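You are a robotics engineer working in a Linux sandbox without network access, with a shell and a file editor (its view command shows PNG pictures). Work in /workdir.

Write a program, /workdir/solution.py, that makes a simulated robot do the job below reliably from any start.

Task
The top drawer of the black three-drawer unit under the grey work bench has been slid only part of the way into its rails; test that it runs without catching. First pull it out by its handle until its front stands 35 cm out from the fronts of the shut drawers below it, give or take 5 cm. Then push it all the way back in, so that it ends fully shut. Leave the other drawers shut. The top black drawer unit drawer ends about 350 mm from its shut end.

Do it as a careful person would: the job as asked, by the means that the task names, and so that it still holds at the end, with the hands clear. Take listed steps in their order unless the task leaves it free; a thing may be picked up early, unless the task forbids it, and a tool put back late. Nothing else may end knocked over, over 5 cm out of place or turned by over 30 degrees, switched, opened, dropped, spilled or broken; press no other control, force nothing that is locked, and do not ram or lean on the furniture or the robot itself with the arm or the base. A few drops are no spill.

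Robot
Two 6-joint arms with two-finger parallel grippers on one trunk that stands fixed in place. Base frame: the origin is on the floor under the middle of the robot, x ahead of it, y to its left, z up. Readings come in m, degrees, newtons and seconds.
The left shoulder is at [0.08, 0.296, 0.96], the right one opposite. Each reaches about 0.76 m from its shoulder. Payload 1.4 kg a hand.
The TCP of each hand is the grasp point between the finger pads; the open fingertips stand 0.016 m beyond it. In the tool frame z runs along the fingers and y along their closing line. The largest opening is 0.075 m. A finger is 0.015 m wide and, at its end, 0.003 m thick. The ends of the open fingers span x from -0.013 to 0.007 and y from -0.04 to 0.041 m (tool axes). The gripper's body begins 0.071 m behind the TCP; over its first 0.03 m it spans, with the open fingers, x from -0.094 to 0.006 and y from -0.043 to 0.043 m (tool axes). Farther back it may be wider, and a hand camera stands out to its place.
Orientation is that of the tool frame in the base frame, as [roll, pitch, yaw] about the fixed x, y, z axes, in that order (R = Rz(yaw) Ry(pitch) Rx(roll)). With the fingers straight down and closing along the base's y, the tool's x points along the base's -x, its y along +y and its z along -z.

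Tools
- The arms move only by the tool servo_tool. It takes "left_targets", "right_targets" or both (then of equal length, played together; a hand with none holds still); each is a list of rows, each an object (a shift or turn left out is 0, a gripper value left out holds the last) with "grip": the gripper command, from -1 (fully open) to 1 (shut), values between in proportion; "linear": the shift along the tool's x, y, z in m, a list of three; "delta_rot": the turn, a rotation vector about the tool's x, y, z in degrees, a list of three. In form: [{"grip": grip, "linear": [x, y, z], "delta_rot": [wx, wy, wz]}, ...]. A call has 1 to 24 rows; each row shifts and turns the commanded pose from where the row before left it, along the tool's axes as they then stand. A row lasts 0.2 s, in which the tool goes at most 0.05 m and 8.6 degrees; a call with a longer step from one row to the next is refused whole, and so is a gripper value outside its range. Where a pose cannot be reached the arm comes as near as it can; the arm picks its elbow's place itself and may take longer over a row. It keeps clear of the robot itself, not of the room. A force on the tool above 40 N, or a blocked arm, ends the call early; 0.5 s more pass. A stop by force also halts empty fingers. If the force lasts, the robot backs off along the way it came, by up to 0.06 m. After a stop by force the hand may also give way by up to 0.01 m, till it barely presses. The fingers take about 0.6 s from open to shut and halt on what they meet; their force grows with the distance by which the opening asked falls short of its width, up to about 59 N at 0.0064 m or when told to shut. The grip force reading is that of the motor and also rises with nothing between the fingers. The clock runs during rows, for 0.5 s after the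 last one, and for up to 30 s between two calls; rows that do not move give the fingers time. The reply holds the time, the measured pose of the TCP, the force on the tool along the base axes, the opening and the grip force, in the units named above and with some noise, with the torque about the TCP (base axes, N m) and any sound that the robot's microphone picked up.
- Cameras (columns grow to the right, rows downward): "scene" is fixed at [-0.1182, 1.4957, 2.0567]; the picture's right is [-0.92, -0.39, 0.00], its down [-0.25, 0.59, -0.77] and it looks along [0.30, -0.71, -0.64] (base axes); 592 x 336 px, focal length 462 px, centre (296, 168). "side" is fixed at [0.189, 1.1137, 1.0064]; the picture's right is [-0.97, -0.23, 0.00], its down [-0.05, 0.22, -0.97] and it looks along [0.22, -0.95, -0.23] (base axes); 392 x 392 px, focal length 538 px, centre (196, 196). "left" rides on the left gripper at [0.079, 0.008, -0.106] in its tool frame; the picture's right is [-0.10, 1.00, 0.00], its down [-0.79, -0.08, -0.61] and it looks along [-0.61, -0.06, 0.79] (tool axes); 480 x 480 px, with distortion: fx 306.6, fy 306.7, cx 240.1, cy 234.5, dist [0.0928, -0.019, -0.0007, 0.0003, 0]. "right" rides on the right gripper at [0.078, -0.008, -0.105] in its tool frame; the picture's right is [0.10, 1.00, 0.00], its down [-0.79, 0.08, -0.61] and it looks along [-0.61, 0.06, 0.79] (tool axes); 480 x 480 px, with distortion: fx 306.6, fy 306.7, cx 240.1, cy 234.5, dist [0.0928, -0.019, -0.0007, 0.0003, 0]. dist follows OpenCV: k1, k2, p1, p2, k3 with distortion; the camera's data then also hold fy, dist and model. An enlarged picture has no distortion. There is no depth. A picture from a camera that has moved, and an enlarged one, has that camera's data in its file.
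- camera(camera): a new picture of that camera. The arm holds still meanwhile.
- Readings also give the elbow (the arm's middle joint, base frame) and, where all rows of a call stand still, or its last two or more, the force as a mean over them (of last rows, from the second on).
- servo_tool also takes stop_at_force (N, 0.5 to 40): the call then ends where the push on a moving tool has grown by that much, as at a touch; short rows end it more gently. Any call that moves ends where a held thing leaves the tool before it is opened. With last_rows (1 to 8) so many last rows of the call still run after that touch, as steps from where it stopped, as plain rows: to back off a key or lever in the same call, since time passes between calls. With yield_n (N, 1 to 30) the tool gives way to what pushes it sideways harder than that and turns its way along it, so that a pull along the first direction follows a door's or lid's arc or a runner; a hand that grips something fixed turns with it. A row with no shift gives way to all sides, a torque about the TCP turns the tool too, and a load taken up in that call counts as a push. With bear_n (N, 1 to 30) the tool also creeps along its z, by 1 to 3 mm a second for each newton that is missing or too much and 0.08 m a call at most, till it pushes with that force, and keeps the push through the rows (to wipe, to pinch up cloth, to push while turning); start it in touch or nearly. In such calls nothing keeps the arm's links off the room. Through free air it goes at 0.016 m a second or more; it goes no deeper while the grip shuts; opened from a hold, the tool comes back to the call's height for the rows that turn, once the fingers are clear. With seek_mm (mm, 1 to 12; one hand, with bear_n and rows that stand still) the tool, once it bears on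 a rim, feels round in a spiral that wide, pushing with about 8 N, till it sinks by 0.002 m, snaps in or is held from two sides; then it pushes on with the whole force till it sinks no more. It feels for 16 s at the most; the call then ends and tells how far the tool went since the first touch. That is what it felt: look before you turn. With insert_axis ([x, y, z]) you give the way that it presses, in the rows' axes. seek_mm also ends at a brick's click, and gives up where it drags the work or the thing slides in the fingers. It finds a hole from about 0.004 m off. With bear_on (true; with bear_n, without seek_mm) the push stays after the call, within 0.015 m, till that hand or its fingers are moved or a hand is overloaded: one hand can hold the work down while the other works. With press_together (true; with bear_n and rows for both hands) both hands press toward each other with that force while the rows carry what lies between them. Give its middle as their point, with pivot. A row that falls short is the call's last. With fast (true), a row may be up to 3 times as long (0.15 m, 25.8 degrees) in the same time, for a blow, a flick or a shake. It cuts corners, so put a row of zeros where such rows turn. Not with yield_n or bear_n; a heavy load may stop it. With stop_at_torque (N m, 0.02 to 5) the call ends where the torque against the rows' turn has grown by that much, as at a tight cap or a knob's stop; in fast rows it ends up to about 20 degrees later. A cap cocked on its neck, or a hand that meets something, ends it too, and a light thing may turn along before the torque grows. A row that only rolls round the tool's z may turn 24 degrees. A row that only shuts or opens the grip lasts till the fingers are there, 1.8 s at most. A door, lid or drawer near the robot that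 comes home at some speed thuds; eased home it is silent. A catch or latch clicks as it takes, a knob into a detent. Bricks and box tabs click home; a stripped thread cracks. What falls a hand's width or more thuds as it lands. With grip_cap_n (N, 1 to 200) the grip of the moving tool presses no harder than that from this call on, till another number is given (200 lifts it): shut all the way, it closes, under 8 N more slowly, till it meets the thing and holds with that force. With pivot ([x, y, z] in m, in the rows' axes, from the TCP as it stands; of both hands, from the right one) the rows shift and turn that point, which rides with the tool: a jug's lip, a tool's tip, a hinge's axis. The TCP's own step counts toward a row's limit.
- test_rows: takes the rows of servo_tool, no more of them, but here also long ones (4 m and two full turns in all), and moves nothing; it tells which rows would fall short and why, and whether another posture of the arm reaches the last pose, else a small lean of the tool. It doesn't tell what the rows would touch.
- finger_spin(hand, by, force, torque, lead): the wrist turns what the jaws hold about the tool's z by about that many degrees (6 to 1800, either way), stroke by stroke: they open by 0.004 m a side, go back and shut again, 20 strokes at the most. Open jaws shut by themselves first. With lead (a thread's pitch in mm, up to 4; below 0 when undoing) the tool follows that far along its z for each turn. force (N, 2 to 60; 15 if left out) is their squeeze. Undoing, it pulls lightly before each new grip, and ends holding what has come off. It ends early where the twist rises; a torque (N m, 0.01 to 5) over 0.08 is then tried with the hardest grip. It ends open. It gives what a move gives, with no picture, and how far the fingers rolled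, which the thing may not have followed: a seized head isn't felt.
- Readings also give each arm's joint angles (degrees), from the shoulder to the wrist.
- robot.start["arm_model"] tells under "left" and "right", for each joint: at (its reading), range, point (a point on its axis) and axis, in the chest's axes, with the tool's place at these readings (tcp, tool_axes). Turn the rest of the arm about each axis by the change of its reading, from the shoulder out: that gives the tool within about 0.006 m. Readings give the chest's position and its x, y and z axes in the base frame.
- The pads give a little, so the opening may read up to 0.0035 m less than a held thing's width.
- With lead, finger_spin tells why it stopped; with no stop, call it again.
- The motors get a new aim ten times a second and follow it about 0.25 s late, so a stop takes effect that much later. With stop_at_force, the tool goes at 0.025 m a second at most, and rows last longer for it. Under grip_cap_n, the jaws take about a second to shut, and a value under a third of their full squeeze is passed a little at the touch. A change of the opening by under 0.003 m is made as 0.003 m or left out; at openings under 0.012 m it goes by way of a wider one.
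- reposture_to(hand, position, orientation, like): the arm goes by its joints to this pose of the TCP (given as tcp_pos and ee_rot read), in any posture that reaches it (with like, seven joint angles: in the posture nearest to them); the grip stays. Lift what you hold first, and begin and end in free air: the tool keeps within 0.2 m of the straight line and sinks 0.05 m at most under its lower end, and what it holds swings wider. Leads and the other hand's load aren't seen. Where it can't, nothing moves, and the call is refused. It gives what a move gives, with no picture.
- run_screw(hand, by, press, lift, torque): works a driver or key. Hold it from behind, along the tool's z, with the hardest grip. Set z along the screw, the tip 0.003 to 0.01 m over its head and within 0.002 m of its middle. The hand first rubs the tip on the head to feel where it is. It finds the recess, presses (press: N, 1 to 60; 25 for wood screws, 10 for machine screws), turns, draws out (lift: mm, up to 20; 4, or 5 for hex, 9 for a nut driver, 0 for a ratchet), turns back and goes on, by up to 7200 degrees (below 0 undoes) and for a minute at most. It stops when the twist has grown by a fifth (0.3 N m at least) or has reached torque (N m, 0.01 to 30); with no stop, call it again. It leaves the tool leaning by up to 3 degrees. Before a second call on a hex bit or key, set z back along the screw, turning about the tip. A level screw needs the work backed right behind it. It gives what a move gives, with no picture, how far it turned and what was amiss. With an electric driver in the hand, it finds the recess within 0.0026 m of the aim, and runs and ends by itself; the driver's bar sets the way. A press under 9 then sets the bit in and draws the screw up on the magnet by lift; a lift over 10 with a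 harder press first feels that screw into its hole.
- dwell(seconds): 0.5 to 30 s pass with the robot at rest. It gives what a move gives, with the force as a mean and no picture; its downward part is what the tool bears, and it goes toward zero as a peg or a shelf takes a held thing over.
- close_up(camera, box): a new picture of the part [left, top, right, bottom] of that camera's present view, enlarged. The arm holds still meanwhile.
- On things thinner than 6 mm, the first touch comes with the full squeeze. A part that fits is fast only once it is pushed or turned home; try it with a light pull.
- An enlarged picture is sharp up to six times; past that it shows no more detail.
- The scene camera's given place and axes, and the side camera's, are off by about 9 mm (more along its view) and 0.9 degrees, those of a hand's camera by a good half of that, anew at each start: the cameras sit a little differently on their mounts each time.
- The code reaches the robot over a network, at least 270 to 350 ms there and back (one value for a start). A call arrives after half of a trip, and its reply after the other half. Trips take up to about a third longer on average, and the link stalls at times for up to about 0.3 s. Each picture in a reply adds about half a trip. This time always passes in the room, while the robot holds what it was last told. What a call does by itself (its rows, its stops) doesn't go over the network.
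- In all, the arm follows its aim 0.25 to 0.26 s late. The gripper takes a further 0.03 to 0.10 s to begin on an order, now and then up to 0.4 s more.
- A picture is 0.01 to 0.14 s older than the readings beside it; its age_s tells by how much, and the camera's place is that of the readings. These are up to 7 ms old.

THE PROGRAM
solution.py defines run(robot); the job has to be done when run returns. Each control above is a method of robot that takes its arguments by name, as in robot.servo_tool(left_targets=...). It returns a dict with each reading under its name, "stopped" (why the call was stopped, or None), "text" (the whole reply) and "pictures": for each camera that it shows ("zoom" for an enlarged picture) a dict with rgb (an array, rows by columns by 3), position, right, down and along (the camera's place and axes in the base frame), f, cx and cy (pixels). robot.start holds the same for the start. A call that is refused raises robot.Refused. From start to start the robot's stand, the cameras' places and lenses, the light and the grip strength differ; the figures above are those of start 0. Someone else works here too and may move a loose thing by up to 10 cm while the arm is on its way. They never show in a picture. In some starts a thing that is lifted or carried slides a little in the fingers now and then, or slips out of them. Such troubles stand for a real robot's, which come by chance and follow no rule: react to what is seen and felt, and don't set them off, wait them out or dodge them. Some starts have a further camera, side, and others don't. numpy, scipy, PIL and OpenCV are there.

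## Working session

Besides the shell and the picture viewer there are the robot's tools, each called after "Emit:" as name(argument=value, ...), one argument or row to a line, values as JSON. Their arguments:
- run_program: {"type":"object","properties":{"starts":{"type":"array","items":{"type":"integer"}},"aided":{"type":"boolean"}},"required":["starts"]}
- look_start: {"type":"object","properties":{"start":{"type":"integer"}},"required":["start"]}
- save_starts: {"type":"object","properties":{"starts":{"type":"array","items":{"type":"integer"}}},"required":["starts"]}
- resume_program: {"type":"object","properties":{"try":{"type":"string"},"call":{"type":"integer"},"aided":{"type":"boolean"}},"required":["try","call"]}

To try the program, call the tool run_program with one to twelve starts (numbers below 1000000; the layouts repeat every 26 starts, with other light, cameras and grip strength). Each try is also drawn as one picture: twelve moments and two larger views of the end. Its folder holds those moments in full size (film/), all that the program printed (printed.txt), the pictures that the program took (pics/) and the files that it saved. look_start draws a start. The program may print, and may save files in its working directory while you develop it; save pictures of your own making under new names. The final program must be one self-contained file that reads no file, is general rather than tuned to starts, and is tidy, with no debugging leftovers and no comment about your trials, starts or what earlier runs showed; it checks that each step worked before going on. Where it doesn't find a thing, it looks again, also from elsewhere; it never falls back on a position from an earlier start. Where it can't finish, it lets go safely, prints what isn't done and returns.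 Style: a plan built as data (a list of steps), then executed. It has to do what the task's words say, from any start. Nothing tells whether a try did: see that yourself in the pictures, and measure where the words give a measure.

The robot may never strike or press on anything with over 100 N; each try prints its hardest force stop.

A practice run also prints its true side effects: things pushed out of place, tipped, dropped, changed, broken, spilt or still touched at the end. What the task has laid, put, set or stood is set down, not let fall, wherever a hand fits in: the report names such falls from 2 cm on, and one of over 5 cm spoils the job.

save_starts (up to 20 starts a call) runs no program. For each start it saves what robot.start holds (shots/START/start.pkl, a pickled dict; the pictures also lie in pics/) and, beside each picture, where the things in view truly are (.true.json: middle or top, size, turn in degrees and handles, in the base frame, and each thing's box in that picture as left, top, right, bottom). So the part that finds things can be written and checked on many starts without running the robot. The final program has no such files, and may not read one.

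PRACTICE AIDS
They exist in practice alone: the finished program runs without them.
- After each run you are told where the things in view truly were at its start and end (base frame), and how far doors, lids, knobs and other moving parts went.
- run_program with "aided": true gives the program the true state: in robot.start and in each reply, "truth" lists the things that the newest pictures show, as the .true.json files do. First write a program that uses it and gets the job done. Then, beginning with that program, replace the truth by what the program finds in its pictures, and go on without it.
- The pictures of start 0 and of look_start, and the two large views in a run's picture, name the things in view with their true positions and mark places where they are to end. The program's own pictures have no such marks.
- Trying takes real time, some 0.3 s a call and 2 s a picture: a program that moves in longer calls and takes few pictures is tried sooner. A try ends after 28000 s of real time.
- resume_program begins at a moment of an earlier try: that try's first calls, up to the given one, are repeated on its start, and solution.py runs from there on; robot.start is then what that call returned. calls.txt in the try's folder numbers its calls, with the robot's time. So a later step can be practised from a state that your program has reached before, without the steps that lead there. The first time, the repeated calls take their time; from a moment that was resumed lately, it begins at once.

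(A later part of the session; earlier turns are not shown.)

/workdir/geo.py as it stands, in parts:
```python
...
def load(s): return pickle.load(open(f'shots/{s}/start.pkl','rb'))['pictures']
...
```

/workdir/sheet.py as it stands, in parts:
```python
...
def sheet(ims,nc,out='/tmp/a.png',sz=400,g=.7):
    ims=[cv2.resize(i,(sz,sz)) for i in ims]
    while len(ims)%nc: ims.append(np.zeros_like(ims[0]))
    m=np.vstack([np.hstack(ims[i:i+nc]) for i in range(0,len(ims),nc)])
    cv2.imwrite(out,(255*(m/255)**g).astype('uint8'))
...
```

```bash
cd /workdir && wc -l final.py && cat final.py
```

```text
545 final.py
"""Pulls the top drawer of the unit under the bench out to 35 cm by its handle, then pushes it shut.

The hand cameras find the bar handles; those of the shut drawers give the line from which the
opening is measured. The hand rolls round the bar on the way: upright near the robot's trunk,
flat under the bench. Lengths are in metres, dips and swings in degrees, yaws in radians.
"""
import re
from collections import namedtuple

import cv2
import numpy as np
from scipy import ndimage
from scipy.spatial.transform import Rotation

# The job.
GOAL_OPENING = 0.35
GOAL_TOLERANCE = 0.045
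SIGHT_ERROR = 0.02          # of an opening as the camera measures it
FLUSH_TOLERANCE = 0.012
HOME_ZONE = 0.045           # the last stretch, through which the drawer is eased
FORCE_LIMIT = 33.0          # N; a drawer that takes more than this has caught
RETRIES = 4

# The handles: a level steel bar on two posts.
BAR_LENGTH, BAR_WIDTH, POST_SPAN = 0.168, 0.012, 0.128
LEAST_SCORE = 0.45
TOP_HANDLE_BOX = ([0.25, -0.25, 0.48], [0.62, 0.25, 0.70])

# The robot.
HAND_LENGTH = 0.186         # from the wrist to the TCP
WRIST_LAG = 0.006           # how far the wrist trails its command with the drawer in hand
MOST_TRAIL = 0.018          # how far the hand can trail its command in free air
MOST_ROWS = 24
FREE_STRIDE, SLOW_STRIDE, HOME_STRIDE = 0.03, 0.006, 0.0015
WIDE, READY, OPEN, LOOSE, SHUT = -0.6, -0.28, 0.0, 0.3, 1.0
GRIP_ASIDE, GRIP_DEPTH = 0.025, 0.011
LOOK_SWING = -12            # brings both posts of a handle into the hand camera's view
FINGERS_DOWN = np.diag([-1.0, 1.0, -1.0])
SURVEY_AXES = Rotation.from_euler("y", -8, degrees=True).as_matrix() @ FINGERS_DOWN
REST_PLACE = (0.33, 0.33, 0.92)

# Places to look from, in the order in which they are tried.
SURVEY_PLACES = [(0.34, 0.12, 0.86), (0.29, 0.10, 0.88), (0.38, 0.20, 0.92), (0.42, 0.10, 0.92)]
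CLOSE_VIEWS = [  # (back, aside, out), grip
    ((0.08, 0.025, 0.07), SHUT), ((0.09, 0.03, 0.0), WIDE), ((0.13, 0.01, 0.04), SHUT), ((0.18, 0.04, 0.0), WIDE)]
LOW_VIEWS = [  # out, aside, up
    (0.085, 0.03, -0.04), (0.085, 0.06, 0.0), (0.10, 0.01, -0.07)]
FLUSH_VIEWS = [  # out, aside, up
    (0.16, 0.04, 0.07), (0.19, 0.01, 0.06), (0.15, 0.08, 0.08), (0.21, 0.04, 0.12)]

Handle = namedtuple("Handle", "middle yaw score")
Pose = namedtuple("Pose", "position axes")
Step = namedtuple("Step", "name action again_from")


class Setback(Exception):
    """A step did not work."""


# ---------------------------------------------------------------- seeing

def level_axes(yaw):
    """The level directions into the unit and along its handles."""
    return np.array([np.cos(yaw), np.sin(yaw), 0.0]), np.array([-np.sin(yaw), np.cos(yaw), 0.0])


def project(picture, points):
    """Pixel columns and rows of base-frame points."""
    rays = points - picture["position"]
    depth = np.maximum(rays @ picture["along"], 1e-3)
    x = np.clip(rays @ picture["right"] / depth, -1.3, 1.3)
    y = np.clip(rays @ picture["down"] / depth, -1.3, 1.3)
    k1, k2, p1, p2, k3 = picture.get("dist", np.zeros(5))
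    r2 = x * x + y * y
    gain = 1 + r2 * (k1 + r2 * (k2 + r2 * k3))
    u = x * gain + 2 * p1 * x * y + p2 * (r2 + 2 * x * x)
    v = y * gain + 2 * p2 * x * y + p1 * (r2 + 2 * y * y)
    return picture["cx"] + picture["f"] * u, picture["cy"] + picture.get("fy", picture["f"]) * v


def plan_view(picture, shade, origin, yaw, xs, ys):
    """The picture's shades laid on the level plane through origin, and where that is in view."""
    inward, along = level_axes(yaw)
    points = origin + xs[:, None, None] * inward + ys[None, :, None] * along
    u, v = (a.astype(np.float32) for a in project(picture, points))
    gripper_row = 0.78 * shade.shape[0]
    seen = (u >= 0) & (u <= shade.shape[1] - 1) & (v >= 0) & (v <= gripper_row)
    return cv2.remap(shade, u, v, cv2.INTER_LINEAR, borderMode=cv2.BORDER_REPLICATE), seen


def rise(shades, cells, axis=0):
    """By how much each cell outshines both of its neighbours so many cells away."""
    return shades - np.maximum(np.roll(shades, cells, axis), np.roll(shades, -cells, axis))


def ridges(view, axis):
    """How clearly each cell lies on a thin bright line across this axis, from 0 to 1."""
    height = np.maximum(np.maximum(rise(view, 2, axis), rise(view, 4, axis)), 0)
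    return ndimage.maximum_filter1d(height / (height + 0.3), 3, axis)


def handle_scores(bars, posts, seen, cells, slope, cell_size):
    """How well a handle with this slope fits with its middle on each of the cells, from 0 to 1."""
    end, post = round(BAR_LENGTH / 2 / cell_size), round(POST_SPAN / 2 / cell_size)

    def mean(layer, backs, alongs):
        return np.mean([layer[cells[0] + round(back - slope * along), cells[1] + round(along + slope * back)]
                        for back in backs for along in alongs], 0)

    bar = np.min([mean(bars, [0], third) for third in np.array_split(np.arange(3 - end, end - 2, 3), 3)], 0)
    bar -= 0.7 * mean(bars, [0], [-end - 8, -end - 4, end + 4, end + 8])
    legs = np.minimum(mean(posts, [6, 8, 10], [-post]), mean(posts, [6, 8, 10], [post]))
    legs -= mean(posts, [8], range(8 - post, post - 7, 4))
    whole = mean(seen, [0], [-end - 2, end + 2]) == 1
    return np.sqrt(np.maximum(bar, 0) * np.maximum(legs, 0)) * whole


def match_handle(picture, shade, low, high):
    """The best rough fit of a handle with its middle in a box; its size in the picture gives its height."""
    cell_size = 0.0025
    xs = np.arange(low[0] - 0.05, high[0] + 0.05, cell_size)
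    ys = np.arange(low[1] - 0.12, high[1] + 0.12, cell_size)
    inside = np.outer((xs >= low[0]) & (xs <= high[0]), (ys >= low[1]) & (ys <= high[1]))
    eye_height = picture["position"][2]
    best = Handle(None, None, 0.0)
    for drop in np.exp(np.arange(np.log(max(eye_height - high[2], 0.06)), np.log(eye_height - low[2]), 0.03)):
        smooth = cv2.GaussianBlur(shade, (0, 0), max(0.6, 0.4 * cell_size * picture["f"] / drop))
        view, seen = plan_view(picture, smooth, np.array([0, 0, eye_height - drop]), 0, xs, ys)
        bars = ridges(cv2.blur(view, (5, 1)), 0) * seen
        posts = ridges(cv2.blur(view, (1, 3)), 1) * seen
        cells = np.nonzero(inside & (bars > 0.2))
        if not cells[0].size:
            continue
        for slope in np.linspace(-0.21, 0.21, 15):
            scores = handle_scores(bars, posts, seen, cells, slope, cell_size)
            k = np.argmax(scores)
            if scores[k] > best.score:
                middle = np.array([xs[cells[0][k]], ys[cells[1][k]], eye_height - drop])
                best = Handle(middle, np.arctan(slope), float(scores[k]))
    return best


def sharpen(picture, shade, rough):
    """Sets a rough fit onto the bright streaks of the bar and its posts, and ranges it by their span."""
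    across = np.linspace(-0.017, 0.017, 137)

    def bar_profile(turn):
        lengthwise = np.linspace(-0.45, 0.45, 150) * BAR_LENGTH
        return plan_view(picture, shade, rough.middle, turn, across, lengthwise)[0].mean(1)

    def streak(profile):
        return across[12:-12][np.argmax(rise(ndimage.gaussian_filter1d(np.exp(2 * profile), 3), 12)[12:-12])]

    yaw = max(rough.yaw + np.linspace(-0.06, 0.06, 41), key=lambda turn: np.sum(np.diff(bar_profile(turn)) ** 2))
    inward, along = level_axes(yaw)
    middle = rough.middle + inward * streak(bar_profile(yaw))
    posts = []
    for post in (-POST_SPAN / 2, POST_SPAN / 2):
        view, _ = plan_view(picture, shade, middle, yaw, np.linspace(0.014, 0.03, 17), post + across)
        posts.append(post + streak(view.mean(0)))
    ray = middle + along * np.mean(posts) - picture["position"]
    return Handle(picture["position"] + ray * POST_SPAN / (posts[1] - posts[0]), yaw, rough.score)


def find_handle(picture, low, high):
    """The handle whose middle lies in the box between these two corners, or None."""
    shade = np.log(picture["rgb"].astype(np.float32).mean(2) + 10)
    rough = match_handle(picture, shade, low, high)
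    return sharpen(picture, shade, rough) if rough.score >= LEAST_SCORE else None


# ---------------------------------------------------------------- moving

def straight_way(start, end, stride):
    """The poses from start to end, at most this stride and 7 degrees apart."""
    shift, turn = end.position - start.position, Rotation.from_matrix(start.axes.T @ end.axes).as_rotvec()
    count = int(np.ceil(max(1, np.linalg.norm(shift) / stride, np.degrees(np.linalg.norm(turn)) / 7)))
    return [Pose(start.position + part * shift, start.axes @ Rotation.from_rotvec(part * turn).as_matrix())
            for part in np.linspace(0, 1, count + 1)]


def rows_along(way):
    """The rows of servo_tool that lead through these poses."""
    return [{"linear": (here.axes.T @ (there.position - here.position)).tolist(),
             "delta_rot": np.degrees(Rotation.from_matrix(here.axes.T @ there.axes).as_rotvec()).tolist()}
            for here, there in zip(way, way[1:])]


class Arm:
    """One arm, with its last readings and its aim: the pose that it was last told to take."""

    def __init__(self, robot, name):
        self.robot, self.name = robot, name
        self.side = 1 if name == "left" else -1
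        self.read(robot.start)
        self.aim = self.pose

    def read(self, reply):
        self.position = np.array(reply[f"{self.name}_tcp_pos"], float)
        self.axes = Rotation.from_euler("xyz", reply[f"{self.name}_ee_rot"], degrees=True).as_matrix()
        self.pose = Pose(self.position, self.axes)
        self.force = np.array(reply[f"{self.name}_force"], float)
        self.width = reply[f"{self.name}_grip_width"]
        self.heard_click = "click" in str(reply.get("heard"))
        short = re.search(r"out of reach.*?row (\d+)", reply["text"])
        self.short_row = int(short[1]) if short else None
        self.stopped = bool(reply.get("stopped") or short)

    def picture(self):
        return self.robot.camera(camera=self.name)["pictures"][self.name]

    def test(self, way):
        """What the robot says of this way, without moving."""
        return self.robot.test_rows(**{f"{self.name}_targets": rows_along(way)[:MOST_ROWS]})["text"]

    def command(self, aim, grip=None, stride=FREE_STRIDE, **limits):
        """Takes the aim to a new pose, or as far as the arm gets."""
        way = straight_way(self.aim, aim, stride)
        rows = rows_along(way)
        if grip is not None:
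            rows[0]["grip"] = grip
        for first in range(0, len(rows), MOST_ROWS):
            self.read(self.robot.servo_tool(**{f"{self.name}_targets": rows[first:first + MOST_ROWS]}, **limits))
            if self.stopped:
                self.aim = way[first + self.short_row - 1] if self.short_row else self.pose
                return
        self.aim = aim

    def aim_for(self, pose):
        """The aim that brings the hand to this pose, if it goes on trailing as it does now."""
        return Pose(self.aim.position + pose.position - self.position, pose.axes @ self.axes.T @ self.aim.axes)

    def reaches(self, pose):
        return "fall short" not in self.test(straight_way(self.aim, self.aim_for(pose), FREE_STRIDE))

    def clears_trunk(self, aim):
        """Whether the way to this aim, and a little further toward the trunk, keeps the arm off it."""
        further = Pose(aim.position - [0.004, 0, 0], aim.axes)
        return "robot's body" not in self.test(straight_way(self.aim, aim, SLOW_STRIDE) + [further])

    def travel(self, pose, **how):
        """Goes to a pose through free air."""
        self.command(self.aim_for(pose), **how)
        if np.linalg.norm(self.position - self.aim.position) > MOST_TRAIL:
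            self.aim = self.pose
        if self.stopped or np.linalg.norm(self.position - pose.position) > 2 * MOST_TRAIL:
            raise Setback(f"the {self.name} hand did not get to {np.round(pose.position, 3)}")

    def set_grip(self, grip):
        self.command(self.aim, grip)

    def relax(self):
        """Stops pulling or pushing on what the hand holds."""
        self.command(self.pose, stride=SLOW_STRIDE)


# ---------------------------------------------------------------- the job

class Job:
    """What is known of the drawer, and the steps that work it."""

    def __init__(self, robot):
        self.robot = robot
        self.arms = [Arm(robot, "left"), Arm(robot, "right")]
        self.arm = None             # the one that works the drawer
        self.bar = None             # the middle of the top handle
        self.yaw = 0.0              # its turn, as the working hand sees it
        self.run_line = None        # a vector along the rails, summed from what was seen and felt
        self.shut_line = None       # a point on the handle of a shut drawer
        self.farthest = None        # the top handle's place at the end of the pull
        self.hand_to_bar = None     # set while the fingers are round the bar
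        self.grip_depth = GRIP_DEPTH
        self.trunk_margin = 0.0     # grows where the robot finds a way too near its trunk
        self.latched = False
        self.most_drag = 0.0

    @property
    def outward(self):
        return self.run_line / np.linalg.norm(self.run_line)

    @property
    def opening(self):
        return float((self.bar - self.shut_line) @ self.outward)

    # Postures.

    def beside_bar(self, out, aside, up):
        """A point so far from the bar's middle toward the robot, toward the working arm's side, and up."""
        return self.bar + out * self.outward + aside * self.arm.side * level_axes(self.yaw)[1] + [0, 0, up]

    def behind_bar(self, back, aside, out=0.0):
        """A point so far back from the bar on the way along which the fingers come to it."""
        dip = np.radians(max(self.working_dip(), self.least_dip(self.bar[0], self.working_swing())))
        return self.beside_bar(out + back * np.cos(dip), aside, back * np.sin(dip))

    def working_dip(self, further=0.0):
        """The dip that keeps the hand under the bench's edge when the drawer is so much further out."""
        opening = np.inf if self.shut_line is None else self.opening + further
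        return np.interp(opening, [0.05, 0.2], [36, 72])

    def working_swing(self):
        """The hand's lean along the bar: more of it reaches further out, less of it nearer to the trunk."""
        return LOOK_SWING if self.shut_line is None else np.interp(self.shut_line[0], [0.56, 0.65], [-14, 30])

    def room_at(self, x, swing):
        """How far this x lies beyond the nearest place of the wrist that keeps the forearm off the trunk."""
        return x - np.interp(swing, [-15, 0, 30], [0.212, 0.222, 0.241]) - self.trunk_margin

    def least_dip(self, x, swing):
        return np.degrees(np.arccos(np.clip(self.room_at(x, swing) / HAND_LENGTH, -1, 1)))

    def dip_of(self, axes):
        closing = axes[:, 1] * self.arm.side
        return np.degrees(np.arctan2(-closing @ self.outward, closing[2]))

    def hand_pose(self, position, dip, swing=None, wrist_lag=0.0):
        """The hand closing across the bar, with its camera outward and at least this dip."""
        swing = self.working_swing() if swing is None else swing
        dip = max(dip, self.least_dip(position[0] + wrist_lag, swing))
        ahead = np.array([[0, 0, 1], [self.arm.side, 0, 0], [0, self.arm.side, 0]])
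        aimed = Rotation.from_euler("yz", [np.radians(dip), self.yaw]).as_matrix() @ ahead
        return Pose(position, aimed @ Rotation.from_euler("y", -swing, degrees=True).as_matrix())

    # Looking and feeling.

    def pictures_from(self, views, dip, swing=LOOK_SWING):
        """A picture for each view (a place and a grip) that is in reach, taken when it is asked for."""
        for place, grip in views:
            pose = self.hand_pose(place, dip, swing)
            if self.arm.reaches(pose):
                self.arm.travel(pose, grip=grip)
                yield self.arm.picture()

    def check_grip(self):
        """Where the bar was missed or lost, the next grip goes deeper."""
        if abs(self.arm.width - BAR_WIDTH) > 0.005:
            self.grip_depth = min(self.grip_depth + 0.005, GRIP_DEPTH + 0.01)
            raise Setback("the handle is not between the fingers")

    def sliding_aim(self, distance):
        """The aim for a further stretch: it keeps the pull along the rails and drops any across them."""
        arm = self.arm
        place = arm.position + self.outward * (distance + (arm.aim.position - arm.position) @ self.outward)
        dip = self.working_dip(distance) + self.dip_of(arm.aim.axes) - self.dip_of(arm.axes)
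        while self.trunk_margin < 0.03:
            aim = self.hand_pose(place, dip, wrist_lag=np.sign(distance) * WRIST_LAG)
            if arm.clears_trunk(aim):
                return aim
            self.trunk_margin += 0.002
        self.trunk_margin = 0.0
        raise Setback("the arm has no room")

    def slide(self, distance, stride=SLOW_STRIDE):
        """Moves the held drawer out by about this distance (in, if negative); tells how far it followed."""
        spare_force = max(FORCE_LIMIT - float(np.linalg.norm(self.arm.force)), 3.0)
        self.arm.command(self.sliding_aim(distance), stride=stride, stop_at_force=spare_force)
        before, self.bar = self.bar, self.arm.position + self.hand_to_bar
        self.check_grip()
        shift = np.sign(distance) * (self.bar - before) * [1, 1, 0]
        self.run_line = self.run_line + shift
        return shift @ self.outward

    def slide_to(self, opening):
        """Moves the held drawer to this opening, or as near to it as the upright hand has room for."""
        def left():
            return min(opening - self.opening, self.room_at(self.arm.position[0], self.working_swing()))

        sense = np.sign(opening - self.opening)
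        for _ in range(14):
            stretch = min(sense * left(), 0.05)
            if stretch < 0.004:
                return
            if self.slide(sense * stretch) < stretch / 3 and abs(left()) < 0.015:
                return
            if self.arm.stopped:
                break
            self.most_drag = max(self.most_drag, abs(self.arm.force @ self.outward))
        raise Setback(f"the drawer did not run on from {self.opening * 100:.0f} cm out")

    # Steps.

    def survey(self):
        """Looks down with both hands till two pictures agree on the top handle; the nearer arm takes the job."""
        seen = []
        for x, y, z in SURVEY_PLACES:
            for arm in self.arms:
                arm.travel(Pose(np.array([x, arm.side * y, z]), SURVEY_AXES), grip=SHUT)
            for handle in filter(None, [find_handle(arm.picture(), *TOP_HANDLE_BOX) for arm in self.arms]):
                seen.append(handle)
                alike = [other for other in seen if np.linalg.norm(other.middle - handle.middle) < 0.08]
                if len(alike) > 1:
                    self.bar = np.mean([other.middle for other in alike], 0)
                    self.yaw = np.mean([other.yaw for other in alike])
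                    self.run_line = -0.2 * level_axes(self.yaw)[0]
                    self.arm, idle = self.arms if self.bar[1] > 0 else self.arms[::-1]
                    self.rest(idle)
                    return
        raise Setback("no handle was seen")

    def look_closely(self):
        views = [(self.behind_bar(*offset), grip) for offset, grip in CLOSE_VIEWS]
        for picture in self.pictures_from(views, self.working_dip()):
            handle = find_handle(picture, self.bar - [0.12, 0.1, 0.05], self.bar + [0.12, 0.1, 0.05])
            if handle:
                self.bar, self.yaw = handle.middle, handle.yaw
                return
        raise Setback("the top handle was not seen from close by")

    def find_shut_line(self):
        """Looks under the top drawer for the handle of a shut one."""
        views = [(self.beside_bar(*offset), SHUT) for offset in LOW_VIEWS]
        for picture in self.pictures_from(views, self.working_dip()):
            handle = find_handle(picture, self.bar + [-0.03, -0.09, -0.5], self.bar + [0.4, 0.09, -0.12])
            if handle:
                self.shut_line = handle.middle
                print(f"The top drawer stands {self.opening * 100:.1f} cm out.")
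                return
        raise Setback("no handle of a lower drawer was seen")

    def take_handle(self):
        self.look_closely()
        over_bar, round_bar = (self.hand_pose(self.behind_bar(back, GRIP_ASIDE), self.working_dip())
                               for back in (0.04, -self.grip_depth))
        self.arm.travel(over_bar, grip=READY)
        self.hand_to_bar = self.bar - round_bar.position
        self.arm.travel(round_bar, stride=SLOW_STRIDE, stop_at_force=20)
        self.arm.set_grip(SHUT)
        self.check_grip()
        self.hand_to_bar = self.bar - self.arm.position

    def pull_out(self):
        """Pulls the drawer out and lets it stand there by itself, unless that has been done."""
        if self.farthest is not None:
            return
        self.slide_to(GOAL_OPENING)
        self.arm.relax()
        self.arm.set_grip(LOOSE)
        self.robot.dwell(seconds=2)
        self.arm.set_grip(SHUT)
        self.check_grip()
        self.bar = self.arm.position + self.hand_to_bar
        if abs(self.opening - GOAL_OPENING) > GOAL_TOLERANCE + SIGHT_ERROR:
            raise Setback(f"the drawer stands {self.opening * 100:.1f} cm out")
        self.farthest = self.bar
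        print(f"Pulled out to {self.opening * 100:.1f} cm.")

    def push_shut(self):
        """Pushes the drawer in and eases it home: on to the click and a little more, or till it goes no further."""
        if self.opening > HOME_ZONE:
            self.slide_to(HOME_ZONE)
        for _ in range(14):
            followed = self.slide(-0.01, HOME_STRIDE)
            self.latched = self.arm.heard_click
            if self.latched and not self.arm.stopped:
                self.slide(-0.008, HOME_STRIDE)
            if self.latched or (self.arm.stopped and followed < 0.003):
                return
        raise Setback("the drawer did not come to its stop")

    def let_go(self):
        if self.hand_to_bar is None:
            return
        self.arm.relax()
        self.arm.set_grip(OPEN)
        if self.arm.width < 2 * BAR_WIDTH:
            raise Setback("the fingers did not open")
        away = self.arm.position + self.behind_bar(0.1, 0) - self.bar
        self.arm.travel(self.hand_pose(away, self.dip_of(self.arm.axes)), stride=FREE_STRIDE / 2)
        self.hand_to_bar = None

    def check_flush(self):
        """Sees that the top handle lies in line with the two below it."""
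        views = [(self.beside_bar(*offset), SHUT) for offset in FLUSH_VIEWS]
        for picture in self.pictures_from(views, dip=58, swing=-3):
            handles = [find_handle(picture, self.bar + [-0.08, -0.07, low], self.bar + [0.1, 0.07, high])
                       for low, high in ((-0.05, 0.05), (-0.27, -0.1), (-0.5, -0.3))]
            if all(handles):
                top, middle, bottom = (handle.middle for handle in handles)
                in_line = bottom + (middle - bottom) * (top[2] - bottom[2]) / (middle[2] - bottom[2])
                proud = (top - in_line) @ self.outward
                if proud > FLUSH_TOLERANCE:
                    raise Setback(f"the drawer is still {proud * 100:.1f} cm out")
                print(f"The top handle is in line with the lower ones to {abs(proud) * 1000:.0f} mm.")
                return
        if not self.latched:
            raise Setback("the drawer was neither heard nor seen to shut")

    def check_travel(self):
        """The way back to the stop tells once more how far out the drawer stood."""
        travel = (self.farthest - self.bar) @ self.outward
        if abs(travel - GOAL_OPENING) > GOAL_TOLERANCE:
            self.shut_line, self.farthest = self.bar, None
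            raise Setback(f"the drawer had stood {travel * 100:.1f} cm out")
        print(f"The drawer ran {travel * 100:.1f} cm to its stop; it took about {self.most_drag:.0f} N at most.")

    def withdraw(self):
        self.let_go()
        if self.arm:
            self.rest(self.arm)

    @staticmethod
    def rest(arm):
        arm.travel(Pose(np.multiply(REST_PLACE, [1, arm.side, 1]), FINGERS_DOWN), grip=OPEN)


PLAN = [
    Step("find the top drawer", Job.survey, again_from=Job.survey),
    Step("look at its handle", Job.look_closely, again_from=Job.survey),
    Step("measure how far it stands out", Job.find_shut_line, again_from=Job.look_closely),
    Step("take the handle", Job.take_handle, again_from=Job.take_handle),
    Step("pull the drawer out to 35 cm", Job.pull_out, again_from=Job.take_handle),
    Step("push it shut", Job.push_shut, again_from=Job.take_handle),
    Step("let go of the handle", Job.let_go, again_from=Job.let_go),
    Step("see that the drawer is shut", Job.check_flush, again_from=Job.take_handle),
    Step("check how far it ran", Job.check_travel, again_from=Job.take_handle),
    Step("bring the hand clear", Job.withdraw, again_from=Job.withdraw),
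]


def attempt(job, name, action):
    """Runs one action and tells whether it worked."""
    try:
        action(job)
    except (Setback, job.robot.Refused) as trouble:
        print(f"Could not {name}: {trouble}.")
        return False
    return True


def run(robot):
    job = Job(robot)
    actions = [step.action for step in PLAN]
    index, retries = 0, RETRIES
    while index < len(PLAN):
        step = PLAN[index]
        if attempt(job, step.name, step.action):
            index += 1
            continue
        index = actions.index(step.again_from)
        retries -= 1
        if retries < 0 or not attempt(job, "let go of the handle", Job.let_go):
            attempt(job, "bring the hand clear", Job.withdraw)
            print("Not done: " + "; ".join(step.name for step in PLAN[index:]) + ".")
            return
    print("Done: the top drawer ran out and back in, and is shut.")
```

```bash
cd /workdir && ls && ls runs | tail -20 && cat dbg.txt snaps.txt summ.py
```

```text
collect.py
common.txt
dbg.txt
ev.py
ev2.py
ev3.py
final.py
geo.py
kin.py
mont.py
pics
runs
sh2.py
sheet.py
shots
snaps.txt
solution.py
start0
summ.py
tools_show.py
vis.py
012_start104
012_start105
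012_start106
012_start107
012_start108
012_start109
012_start5
012_start7
013_start100
013_start102
013_start107
013_start110
013_start111
013_start112
013_start113
013_start114
013_start115
013_start116
013_start5
013_start7


# ---- debug wrappers
import pickle
np.set_printoptions(precision=4,suppress=True,linewidth=200)
_cmd=Arm.command;_pic=Arm.picture;_find=find_handle;_run=run;LOG=[];OUT=[]
def _log(*a):
    OUT.append(' '.join(str(x) for x in a));open('trace.txt','w').write('\n'.join(OUT)+'\n')
def _c(s,P,grip=None,stride=0.03,**k):
    import inspect
    ok=_cmd(s,P,grip,stride,**k);aim,ax=P
    who='/'.join(f.function for f in inspect.stack(0)[1:3][::-1])
    c=s.axes[:,1]*s.side
    _log(who,s.last['clock'],s.name[0],s.position,'err',((s.position-aim)*1000).round(0),np.degrees(Rotation.from_matrix(s.axes@ax.T).as_rotvec()).round(1),'dip %.0f'%np.degrees(np.arctan2(c[0],c[2])),'F',s.force,'w',s.width,np.round(s.last[s.name+'_joint angles']).astype(int),{k:v for k,v in s.last.items() if not k.startswith(('left_','right_','chest')) and k not in('text','pictures','truth','clock','stopped') and 'allow' not in k} or '')
    return ok
_read=Arm.read
def _r(s,reply): s.last=reply;_read(s,reply)
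def _p(s,tag=''):
    p=_pic(s);LOG.append(dict(cam=s.name,pic=p,tag=tag or str(len(LOG))));pickle.dump(LOG,open('log.pkl','wb'));return p
def find_handle(p,lo,hi):
    h=_find(p,lo,hi);_log('  SEEN',h and (h.middle,round(float(np.degrees(h.yaw)),1),round(h.score,2)));return h
Arm.command=_c;Arm.read=_r;Arm.picture=_p
_w=Job.check_travel
def _ct(j):
    _log('#',j.trunk_margin,round(j.working_swing()));_w(j)
Job.check_travel=_ct;PLAN[8]=PLAN[8]._replace(action=_ct)
_sg=Arm.set_grip
def _z(s,tag):
    st=s.robot.start['pictures']
    if 'side' not in st: return
    p=st['side'];d=s.position+[0,0,.01]-p['position'];z=d@p['along'];half=int(p['f']*.075/z)
    u=p['cx']+p['f']*(d@p['right'])/z;v=p['cy']+p['f']*(d@p['down'])/z
    H,W=p['rgb'].shape[:2];u=np.clip(u,half,W-half);v=np.clip(v,half,H-half)
    q=s.robot.close_up(camera='side',box=[int(u-half),int(v-half),int(u+half),int(v+half)])['pictures']['zoom']
    LOG.append(dict(cam='side',pic=q,tag=tag))
def _g(s,g):
    if g==LOOSE: _z(s,'zout');_p(s,'out')
    if g==OPEN: _z(s,'zhome');_p(s,'home')
    _sg(s,g)
Arm.set_grip=_g
import sys,re,numpy as np
np.set_printoptions(precision=0,suppress=True,linewidth=200)
def vec(t): return np.array(t.split(),float)
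for d in sys.argv[1:]:
    T=open(d+'/trace.txt').read().splitlines();R=[];sc=[];extra=set()
    for l in T:
        if l[0]=='#': sc.append(l);continue
        if 'SEEN' in l: sc.append('--' if 'None' in l else l.split()[-1].strip(')')[1:]);continue
        b=re.findall(r'\[([^\]]*)\]',l)
        R.append(dict(who=l.split()[0],arm=l.split()[2],p=vec(b[0]),err=vec(b[1]),F=vec(b[3]),q=vec(b[4]),w=float(re.search(r' w (\S+)',l)[1]),dip=int(re.search(r'dip (\S+)',l)[1]),l=l))
        if '{' in l:
            for k,v in eval(l[l.index('{'):]).items():
                if not((k.startswith('stopped in') or v=='click') and 'push_shut/slide' in l) and k!='stops so far': extra.add(l.split()[0]+':'+(v if k=='heard' else k))
    i=[k for k,r in enumerate(R) if 'set_grip' in r['who']]
    if not i: print(d,'no grip');continue
    g=R[i[0]];sl=[r for r in R if r['who'].endswith('/slide')];far=min(sl,key=lambda r:r['p'][0])
    print(d.split('start')[-1].rjust(5),g['arm'],'x%.3f y%.3f z%.3f'%tuple(g['p']),'cen %3.0f'%((g['p']-R[i[0]-1]['p'])[0]*1000),'w',g['w'],min(r['w'] for r in sl),'dip',far['dip'],'Ffar %2.0f'%np.linalg.norm(far['F']),'Fmax %2.0f'%max(np.linalg.norm(r['F']) for r in sl[:-1]),'drift',(sl[-1]['p']-g['p'])[1:]*1000,'elb',min(r['q'][3] for r in R),'C'*sum('click' in r['l'] for r in R),' '.join(sc),sorted(extra))
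```

```bash
cd /workdir && python3 summ.py runs/013_*; tail -22 runs/013_start107/trace.txt; cat sheet.py; cat runs/013_start107/printed.txt; ls runs/013_start107
```

```text
  100 l x0.413 y0.069 z0.576 cen   4 w 0.0113 0.0107 dip 80 Ffar  6 Fmax 11 drift [-1. -3.] elb 43.0 C .72 .76 .78 .74 .77 .66 .59 .69 # 0.0 5 []
  102 r x0.359 y-0.046 z0.590 cen   4 w 0.0117 0.0113 dip 90 Ffar  8 Fmax 10 drift [-2.  3.] elb 49.0 C .67 .67 .77 .77 .79 .63 .75 .72 # 0.008 -14 []
  107 l x0.456 y0.045 z0.597 cen   3 w 0.0115 0.0115 dip 72 Ffar  9 Fmax 16 drift [ 1. -2.] elb 56.0 C .75 .76 .75 .73 .75 .63 .72 .69 # 0.0 30 []
  110 l x0.466 y0.050 z0.576 cen  -5 w 0.0121 0.0117 dip 74 Ffar  6 Fmax 14 drift [-2. -4.] elb 39.0 C .76 .76 .76 .75 .74 .58 .73 .71 # 0.0 30 []
  111 r x0.418 y-0.008 z0.589 cen  -5 w 0.0121 0.0117 dip 80 Ffar  4 Fmax 15 drift [  9. -11.] elb 52.0 C .68 .69 .77 .77 .79 .54 .78 .73 # 0.0 19 []
  112 r x0.355 y-0.035 z0.592 cen   1 w 0.0118 0.0118 dip 91 Ffar  6 Fmax 12 drift [-3.  4.] elb 43.0 C .7 .68 .74 .73 .79 .65 .74 .7 # 0.004 -14 []
  113 l x0.462 y0.033 z0.579 cen   9 w 0.011 0.0104 dip 73 Ffar  4 Fmax 16 drift [5. 5.] elb 36.0 C .75 .79 .74 .69 .76 .62 .72 .7 # 0.0 29 []
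  114 r x0.371 y-0.060 z0.577 cen  -3 w 0.0101 0.0092 dip 87 Ffar  7 Fmax 16 drift [ 1. -3.] elb 46.0 C .68 .71 .8 .75 .79 .64 .78 .69 # 0.004 -9 []
  115 r x0.373 y-0.063 z0.578 cen  -2 w 0.0102 0.0094 dip 87 Ffar  8 Fmax 16 drift [ 4. -6.] elb 43.0 C .66 .73 .8 .75 .77 .59 .77 .7 # 0.006 -11 []
  116 l x0.463 y0.069 z0.593 cen  -0 w 0.0116 0.0116 dip 72 Ffar  5 Fmax 15 drift [2. 7.] elb 59.0 C .76 .76 .74 .7 .76 .56 .73 .67 # 0.0 30 []
    5 r x0.349 y-0.039 z0.593 cen   2 w 0.0117 0.0117 dip 90 Ffar  4 Fmax 16 drift [-4.  5.] elb 37.0 C .66 .68 .76 .7 .78 .61 .73 .69 # 0.0 -14 []
    7 r x0.418 y-0.016 z0.583 cen  -5 w 0.0121 0.0117 dip 78 Ffar  5 Fmax 18 drift [ 4. -8.] elb 51.0 C .71 .76 .79 .74 .76 .55 .76 .71 # 0.0 17 []
_g/set_grip 40.1 l [0.3189 0.0417 0.597 ] err [ 2. -0. -0.] [ 0.1 -0.4  0.1] dip 71 F [0.2 0.6 1.1] w 0.0266 [ 47  66   0 129 -49  84 -42] 
_g/set_grip 44.3 l [0.3189 0.0417 0.597 ] err [ 2. -0. -0.] [ 0.1 -0.4  0.1] dip 71 F [ 0.2 -0.5  1.5] w 0.0115 [ 47  66   0 129 -49  84 -42] 
slide_to/slide 47.5 l [0.36   0.0442 0.5968] err [-7.  2. -0.] [ 0.5  0.5 -0.5] dip 73 F [-5.1  1.9  6. ] w 0.0115 [ 41  66   0 122 -40  80 -47] 
slide_to/slide 50.7 l [0.4036 0.0454 0.5968] err [-13.  -0.   0.] [ 0.7  2.6 -0.5] dip 74 F [-7.1  2.2  9.9] w 0.0115 [ 36  67   0 112 -29  77 -51] 
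slide_to/slide 53.9 l [0.4533 0.0461 0.5968] err [-13.  -1.   0.] [ 0.   3.5 -0.6] dip 73 F [-7.   2.2  8.3] w 0.0115 [ 32  70   0 102 -22  75 -55] 
slide_to/slide 57.2 l [0.504  0.0456 0.596 ] err [-13.  -2.  -1.] [-0.5  3.2 -0.4] dip 62 F [-5.1  2.3  8. ] w 0.0117 [ 30  74   0  96 -29  79 -59] 
slide_to/slide 60.5 l [0.5602 0.0464 0.595 ] err [-6. -0. -1.] [-0.4  2.4  0.3] dip 50 F [-10.    4.6  11.1] w 0.0117 [ 29  82   0  86 -36  84 -65] 
slide_to/slide 63.7 l [0.6129 0.0463 0.5951] err [-4. -1.  0.] [-0.8  1.7  0.9] dip 36 F [-7.3  1.8  7.7] w 0.0117 [ 28  92   0  73 -44  88 -71] 
slide_to/slide 65.4 l [0.6206 0.0462 0.5952] err [-3. -0.  0.] [-0.8  1.2  1. ] dip 35 F [-8.8  3.4  8.3] w 0.0117 [ 28  93   0  70 -43  87 -71] 
push_shut/slide 68.1 l [0.6309 0.0462 0.5952] err [-3. -0.  0.] [-0.7  0.7  1. ] dip 35 F [-8.7  3.2  6.7] w 0.0115 [ 27  94   0  66 -41  87 -71] 
push_shut/slide 70.8 l [0.6441 0.0451 0.5952] err [ 0. -1.  0.] [-0.6  0.3  0.9] dip 36 F [-7.7  5.2  7.2] w 0.0115 [ 26  96   0  61 -37  86 -72] 
push_shut/slide 73.5 l [0.6537 0.0453 0.5956] err [0. 0. 0.] [-0.7  0.   0.9] dip 36 F [-10.8   4.5   7.3] w 0.0117 [ 26  98   0  56 -34  86 -72] {'heard': 'click'}
push_shut/slide 75.7 l [0.6541 0.0459 0.5958] err [-8.  0.  0.] [-0.5 -0.2  1.3] dip 36 F [-3.8  0.3  2.7] w 0.0117 [ 26  98   0  56 -34  86 -72] {'stops so far': '1, the hardest at 40 N', 'stopped in row 4 (left hand)': 'the force on the tool passed its limit at 40 N (the readings are from after the stop); the commanded pose is now the measured one'}
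let_go/relax 76.7 l [0.654  0.0459 0.5958] err [-0.  0.  0.] [0. 0. 0.] dip 36 F [-3.4  1.3  2.9] w 0.0115 [ 26  98   0  56 -34  86 -72] {'stops so far': '1, the hardest at 40 N'}
_g/set_grip 79.2 l [0.6538 0.0462 0.5949] err [-0.  0. -1.] [0.2 0.2 0. ] dip 36 F [-4.2  2.1  2.5] w 0.0376 [ 26  98   0  56 -34  86 -72] {'stops so far': '1, the hardest at 40 N'}
let_go/travel 81.4 l [0.5699 0.0483 0.6435] err [ -3.   4. -11.] [ 0.8  1.4 -0.4] dip 37 F [ 3.9 -0.5 -1.5] w 0.0376 [ 30  77   0  95 -50  89 -71] {'stops so far': '1, the hardest at 40 N'}
pictures_from/travel 84.0 l [0.4894 0.058  0.6826] err [-4.  5. -8.] [ 0.4  1.2 -0.4] dip 57 F [-2.4  4.3  1. ] w 0.0 [ 41  64   0  86   7 115 -49] {'stops so far': '1, the hardest at 40 N'}
  SEEN (array([0.6489, 0.0232, 0.6157]), 6.5, 0.63)
  SEEN (array([0.658 , 0.0135, 0.4443]), 4.6, 0.72)
  SEEN (array([0.6663, 0.0008, 0.2051]), 3.8, 0.69)
# 0.0 30
rest/travel 88.6 l [0.3361 0.3271 0.9238] err [ 2.  2. -4.] [ 0.3  1.  -0.7] dip 1 F [ 4.2 -1.  -0.9] w 0.0379 [ -4  13   0 104  65  92  -4] {'stops so far': '1, the hardest at 40 N'}
import pickle,cv2,numpy as np,sys
def sheet(ims,nc,out='/tmp/a.png',sz=400,g=.7):
    ims=[cv2.resize(i,(sz,sz)) for i in ims]
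    while len(ims)%nc: ims.append(np.zeros_like(ims[0]))
    m=np.vstack([np.hstack(ims[i:i+nc]) for i in range(0,len(ims),nc)])
    cv2.imwrite(out,(255*(m/255)**g).astype('uint8'))
if __name__=='__main__':
    ims=[]
    for d in sys.argv[1:]:
        for l in pickle.load(open(d+'/log.pkl','rb')):
            im=l['pic']['rgb'][:,:,::-1].copy();cv2.putText(im,l['tag'],(5,25),0,.8,(0,255,255),2);ims.append(im)
            if l['cam']=='side': print(im.shape,{k:v for k,v in l['pic'].items() if k in('f','cx','cy')})
    sheet(ims,5,sz=380)
The top drawer stands 20.9 cm out.
Pulled out to 34.6 cm.
The top handle is in line with the lower ones to 3 mm.
The drawer ran 33.5 cm to its stop; it took about 10 N at most.
Done: the top drawer ran out and back in, and is shut.
calls.txt
film
film.png
log.pkl
pics
printed.txt
solution.py
trace.txt
```

```bash
cd /workdir && python3 - <<'E'
import pickle,glob
from sheet import sheet
ims=[]
for s in (114,115,113,100,7,107):
    L=pickle.load(open(f'runs/013_start{s}/log.pkl','rb'))
    print(s,[l['tag'] for l in L])
E
```

```text
114 ['0', '1', '2', '3', '4', 'zout', 'out', 'zhome', 'home', '9']
115 ['0', '1', '2', '3', '4', 'zout', 'out', 'zhome', 'home', '9']
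113 ['0', '1', '2', '3', '4', 'zout', 'out', 'zhome', 'home', '9']
100 ['0', '1', '2', '3', '4', 'zout', 'out', 'zhome', 'home', '9']
7 ['0', '1', '2', '3', '4', 'zout', 'out', 'zhome', 'home', '9']
107 ['0', '1', '2', '3', '4', 'zout', 'out', 'zhome', 'home', '9']
```

```bash
cd /workdir && python3 - <<'E'
import pickle,glob,cv2
from sheet import sheet
ims=[]
for s in (114,115,113,107):
    L=pickle.load(open(f'runs/013_start{s}/log.pkl','rb'))
    for l in L:
        if l['tag'] in('zout','out','zhome','home'):
            im=l['pic']['rgb'][:,:,::-1].copy();cv2.putText(im,f"{s} {l['tag']}",(5,25),0,.8,(0,255,255),2);ims.append(im)
sheet(ims,4,sz=400)
E
```

```text
(no output)
```

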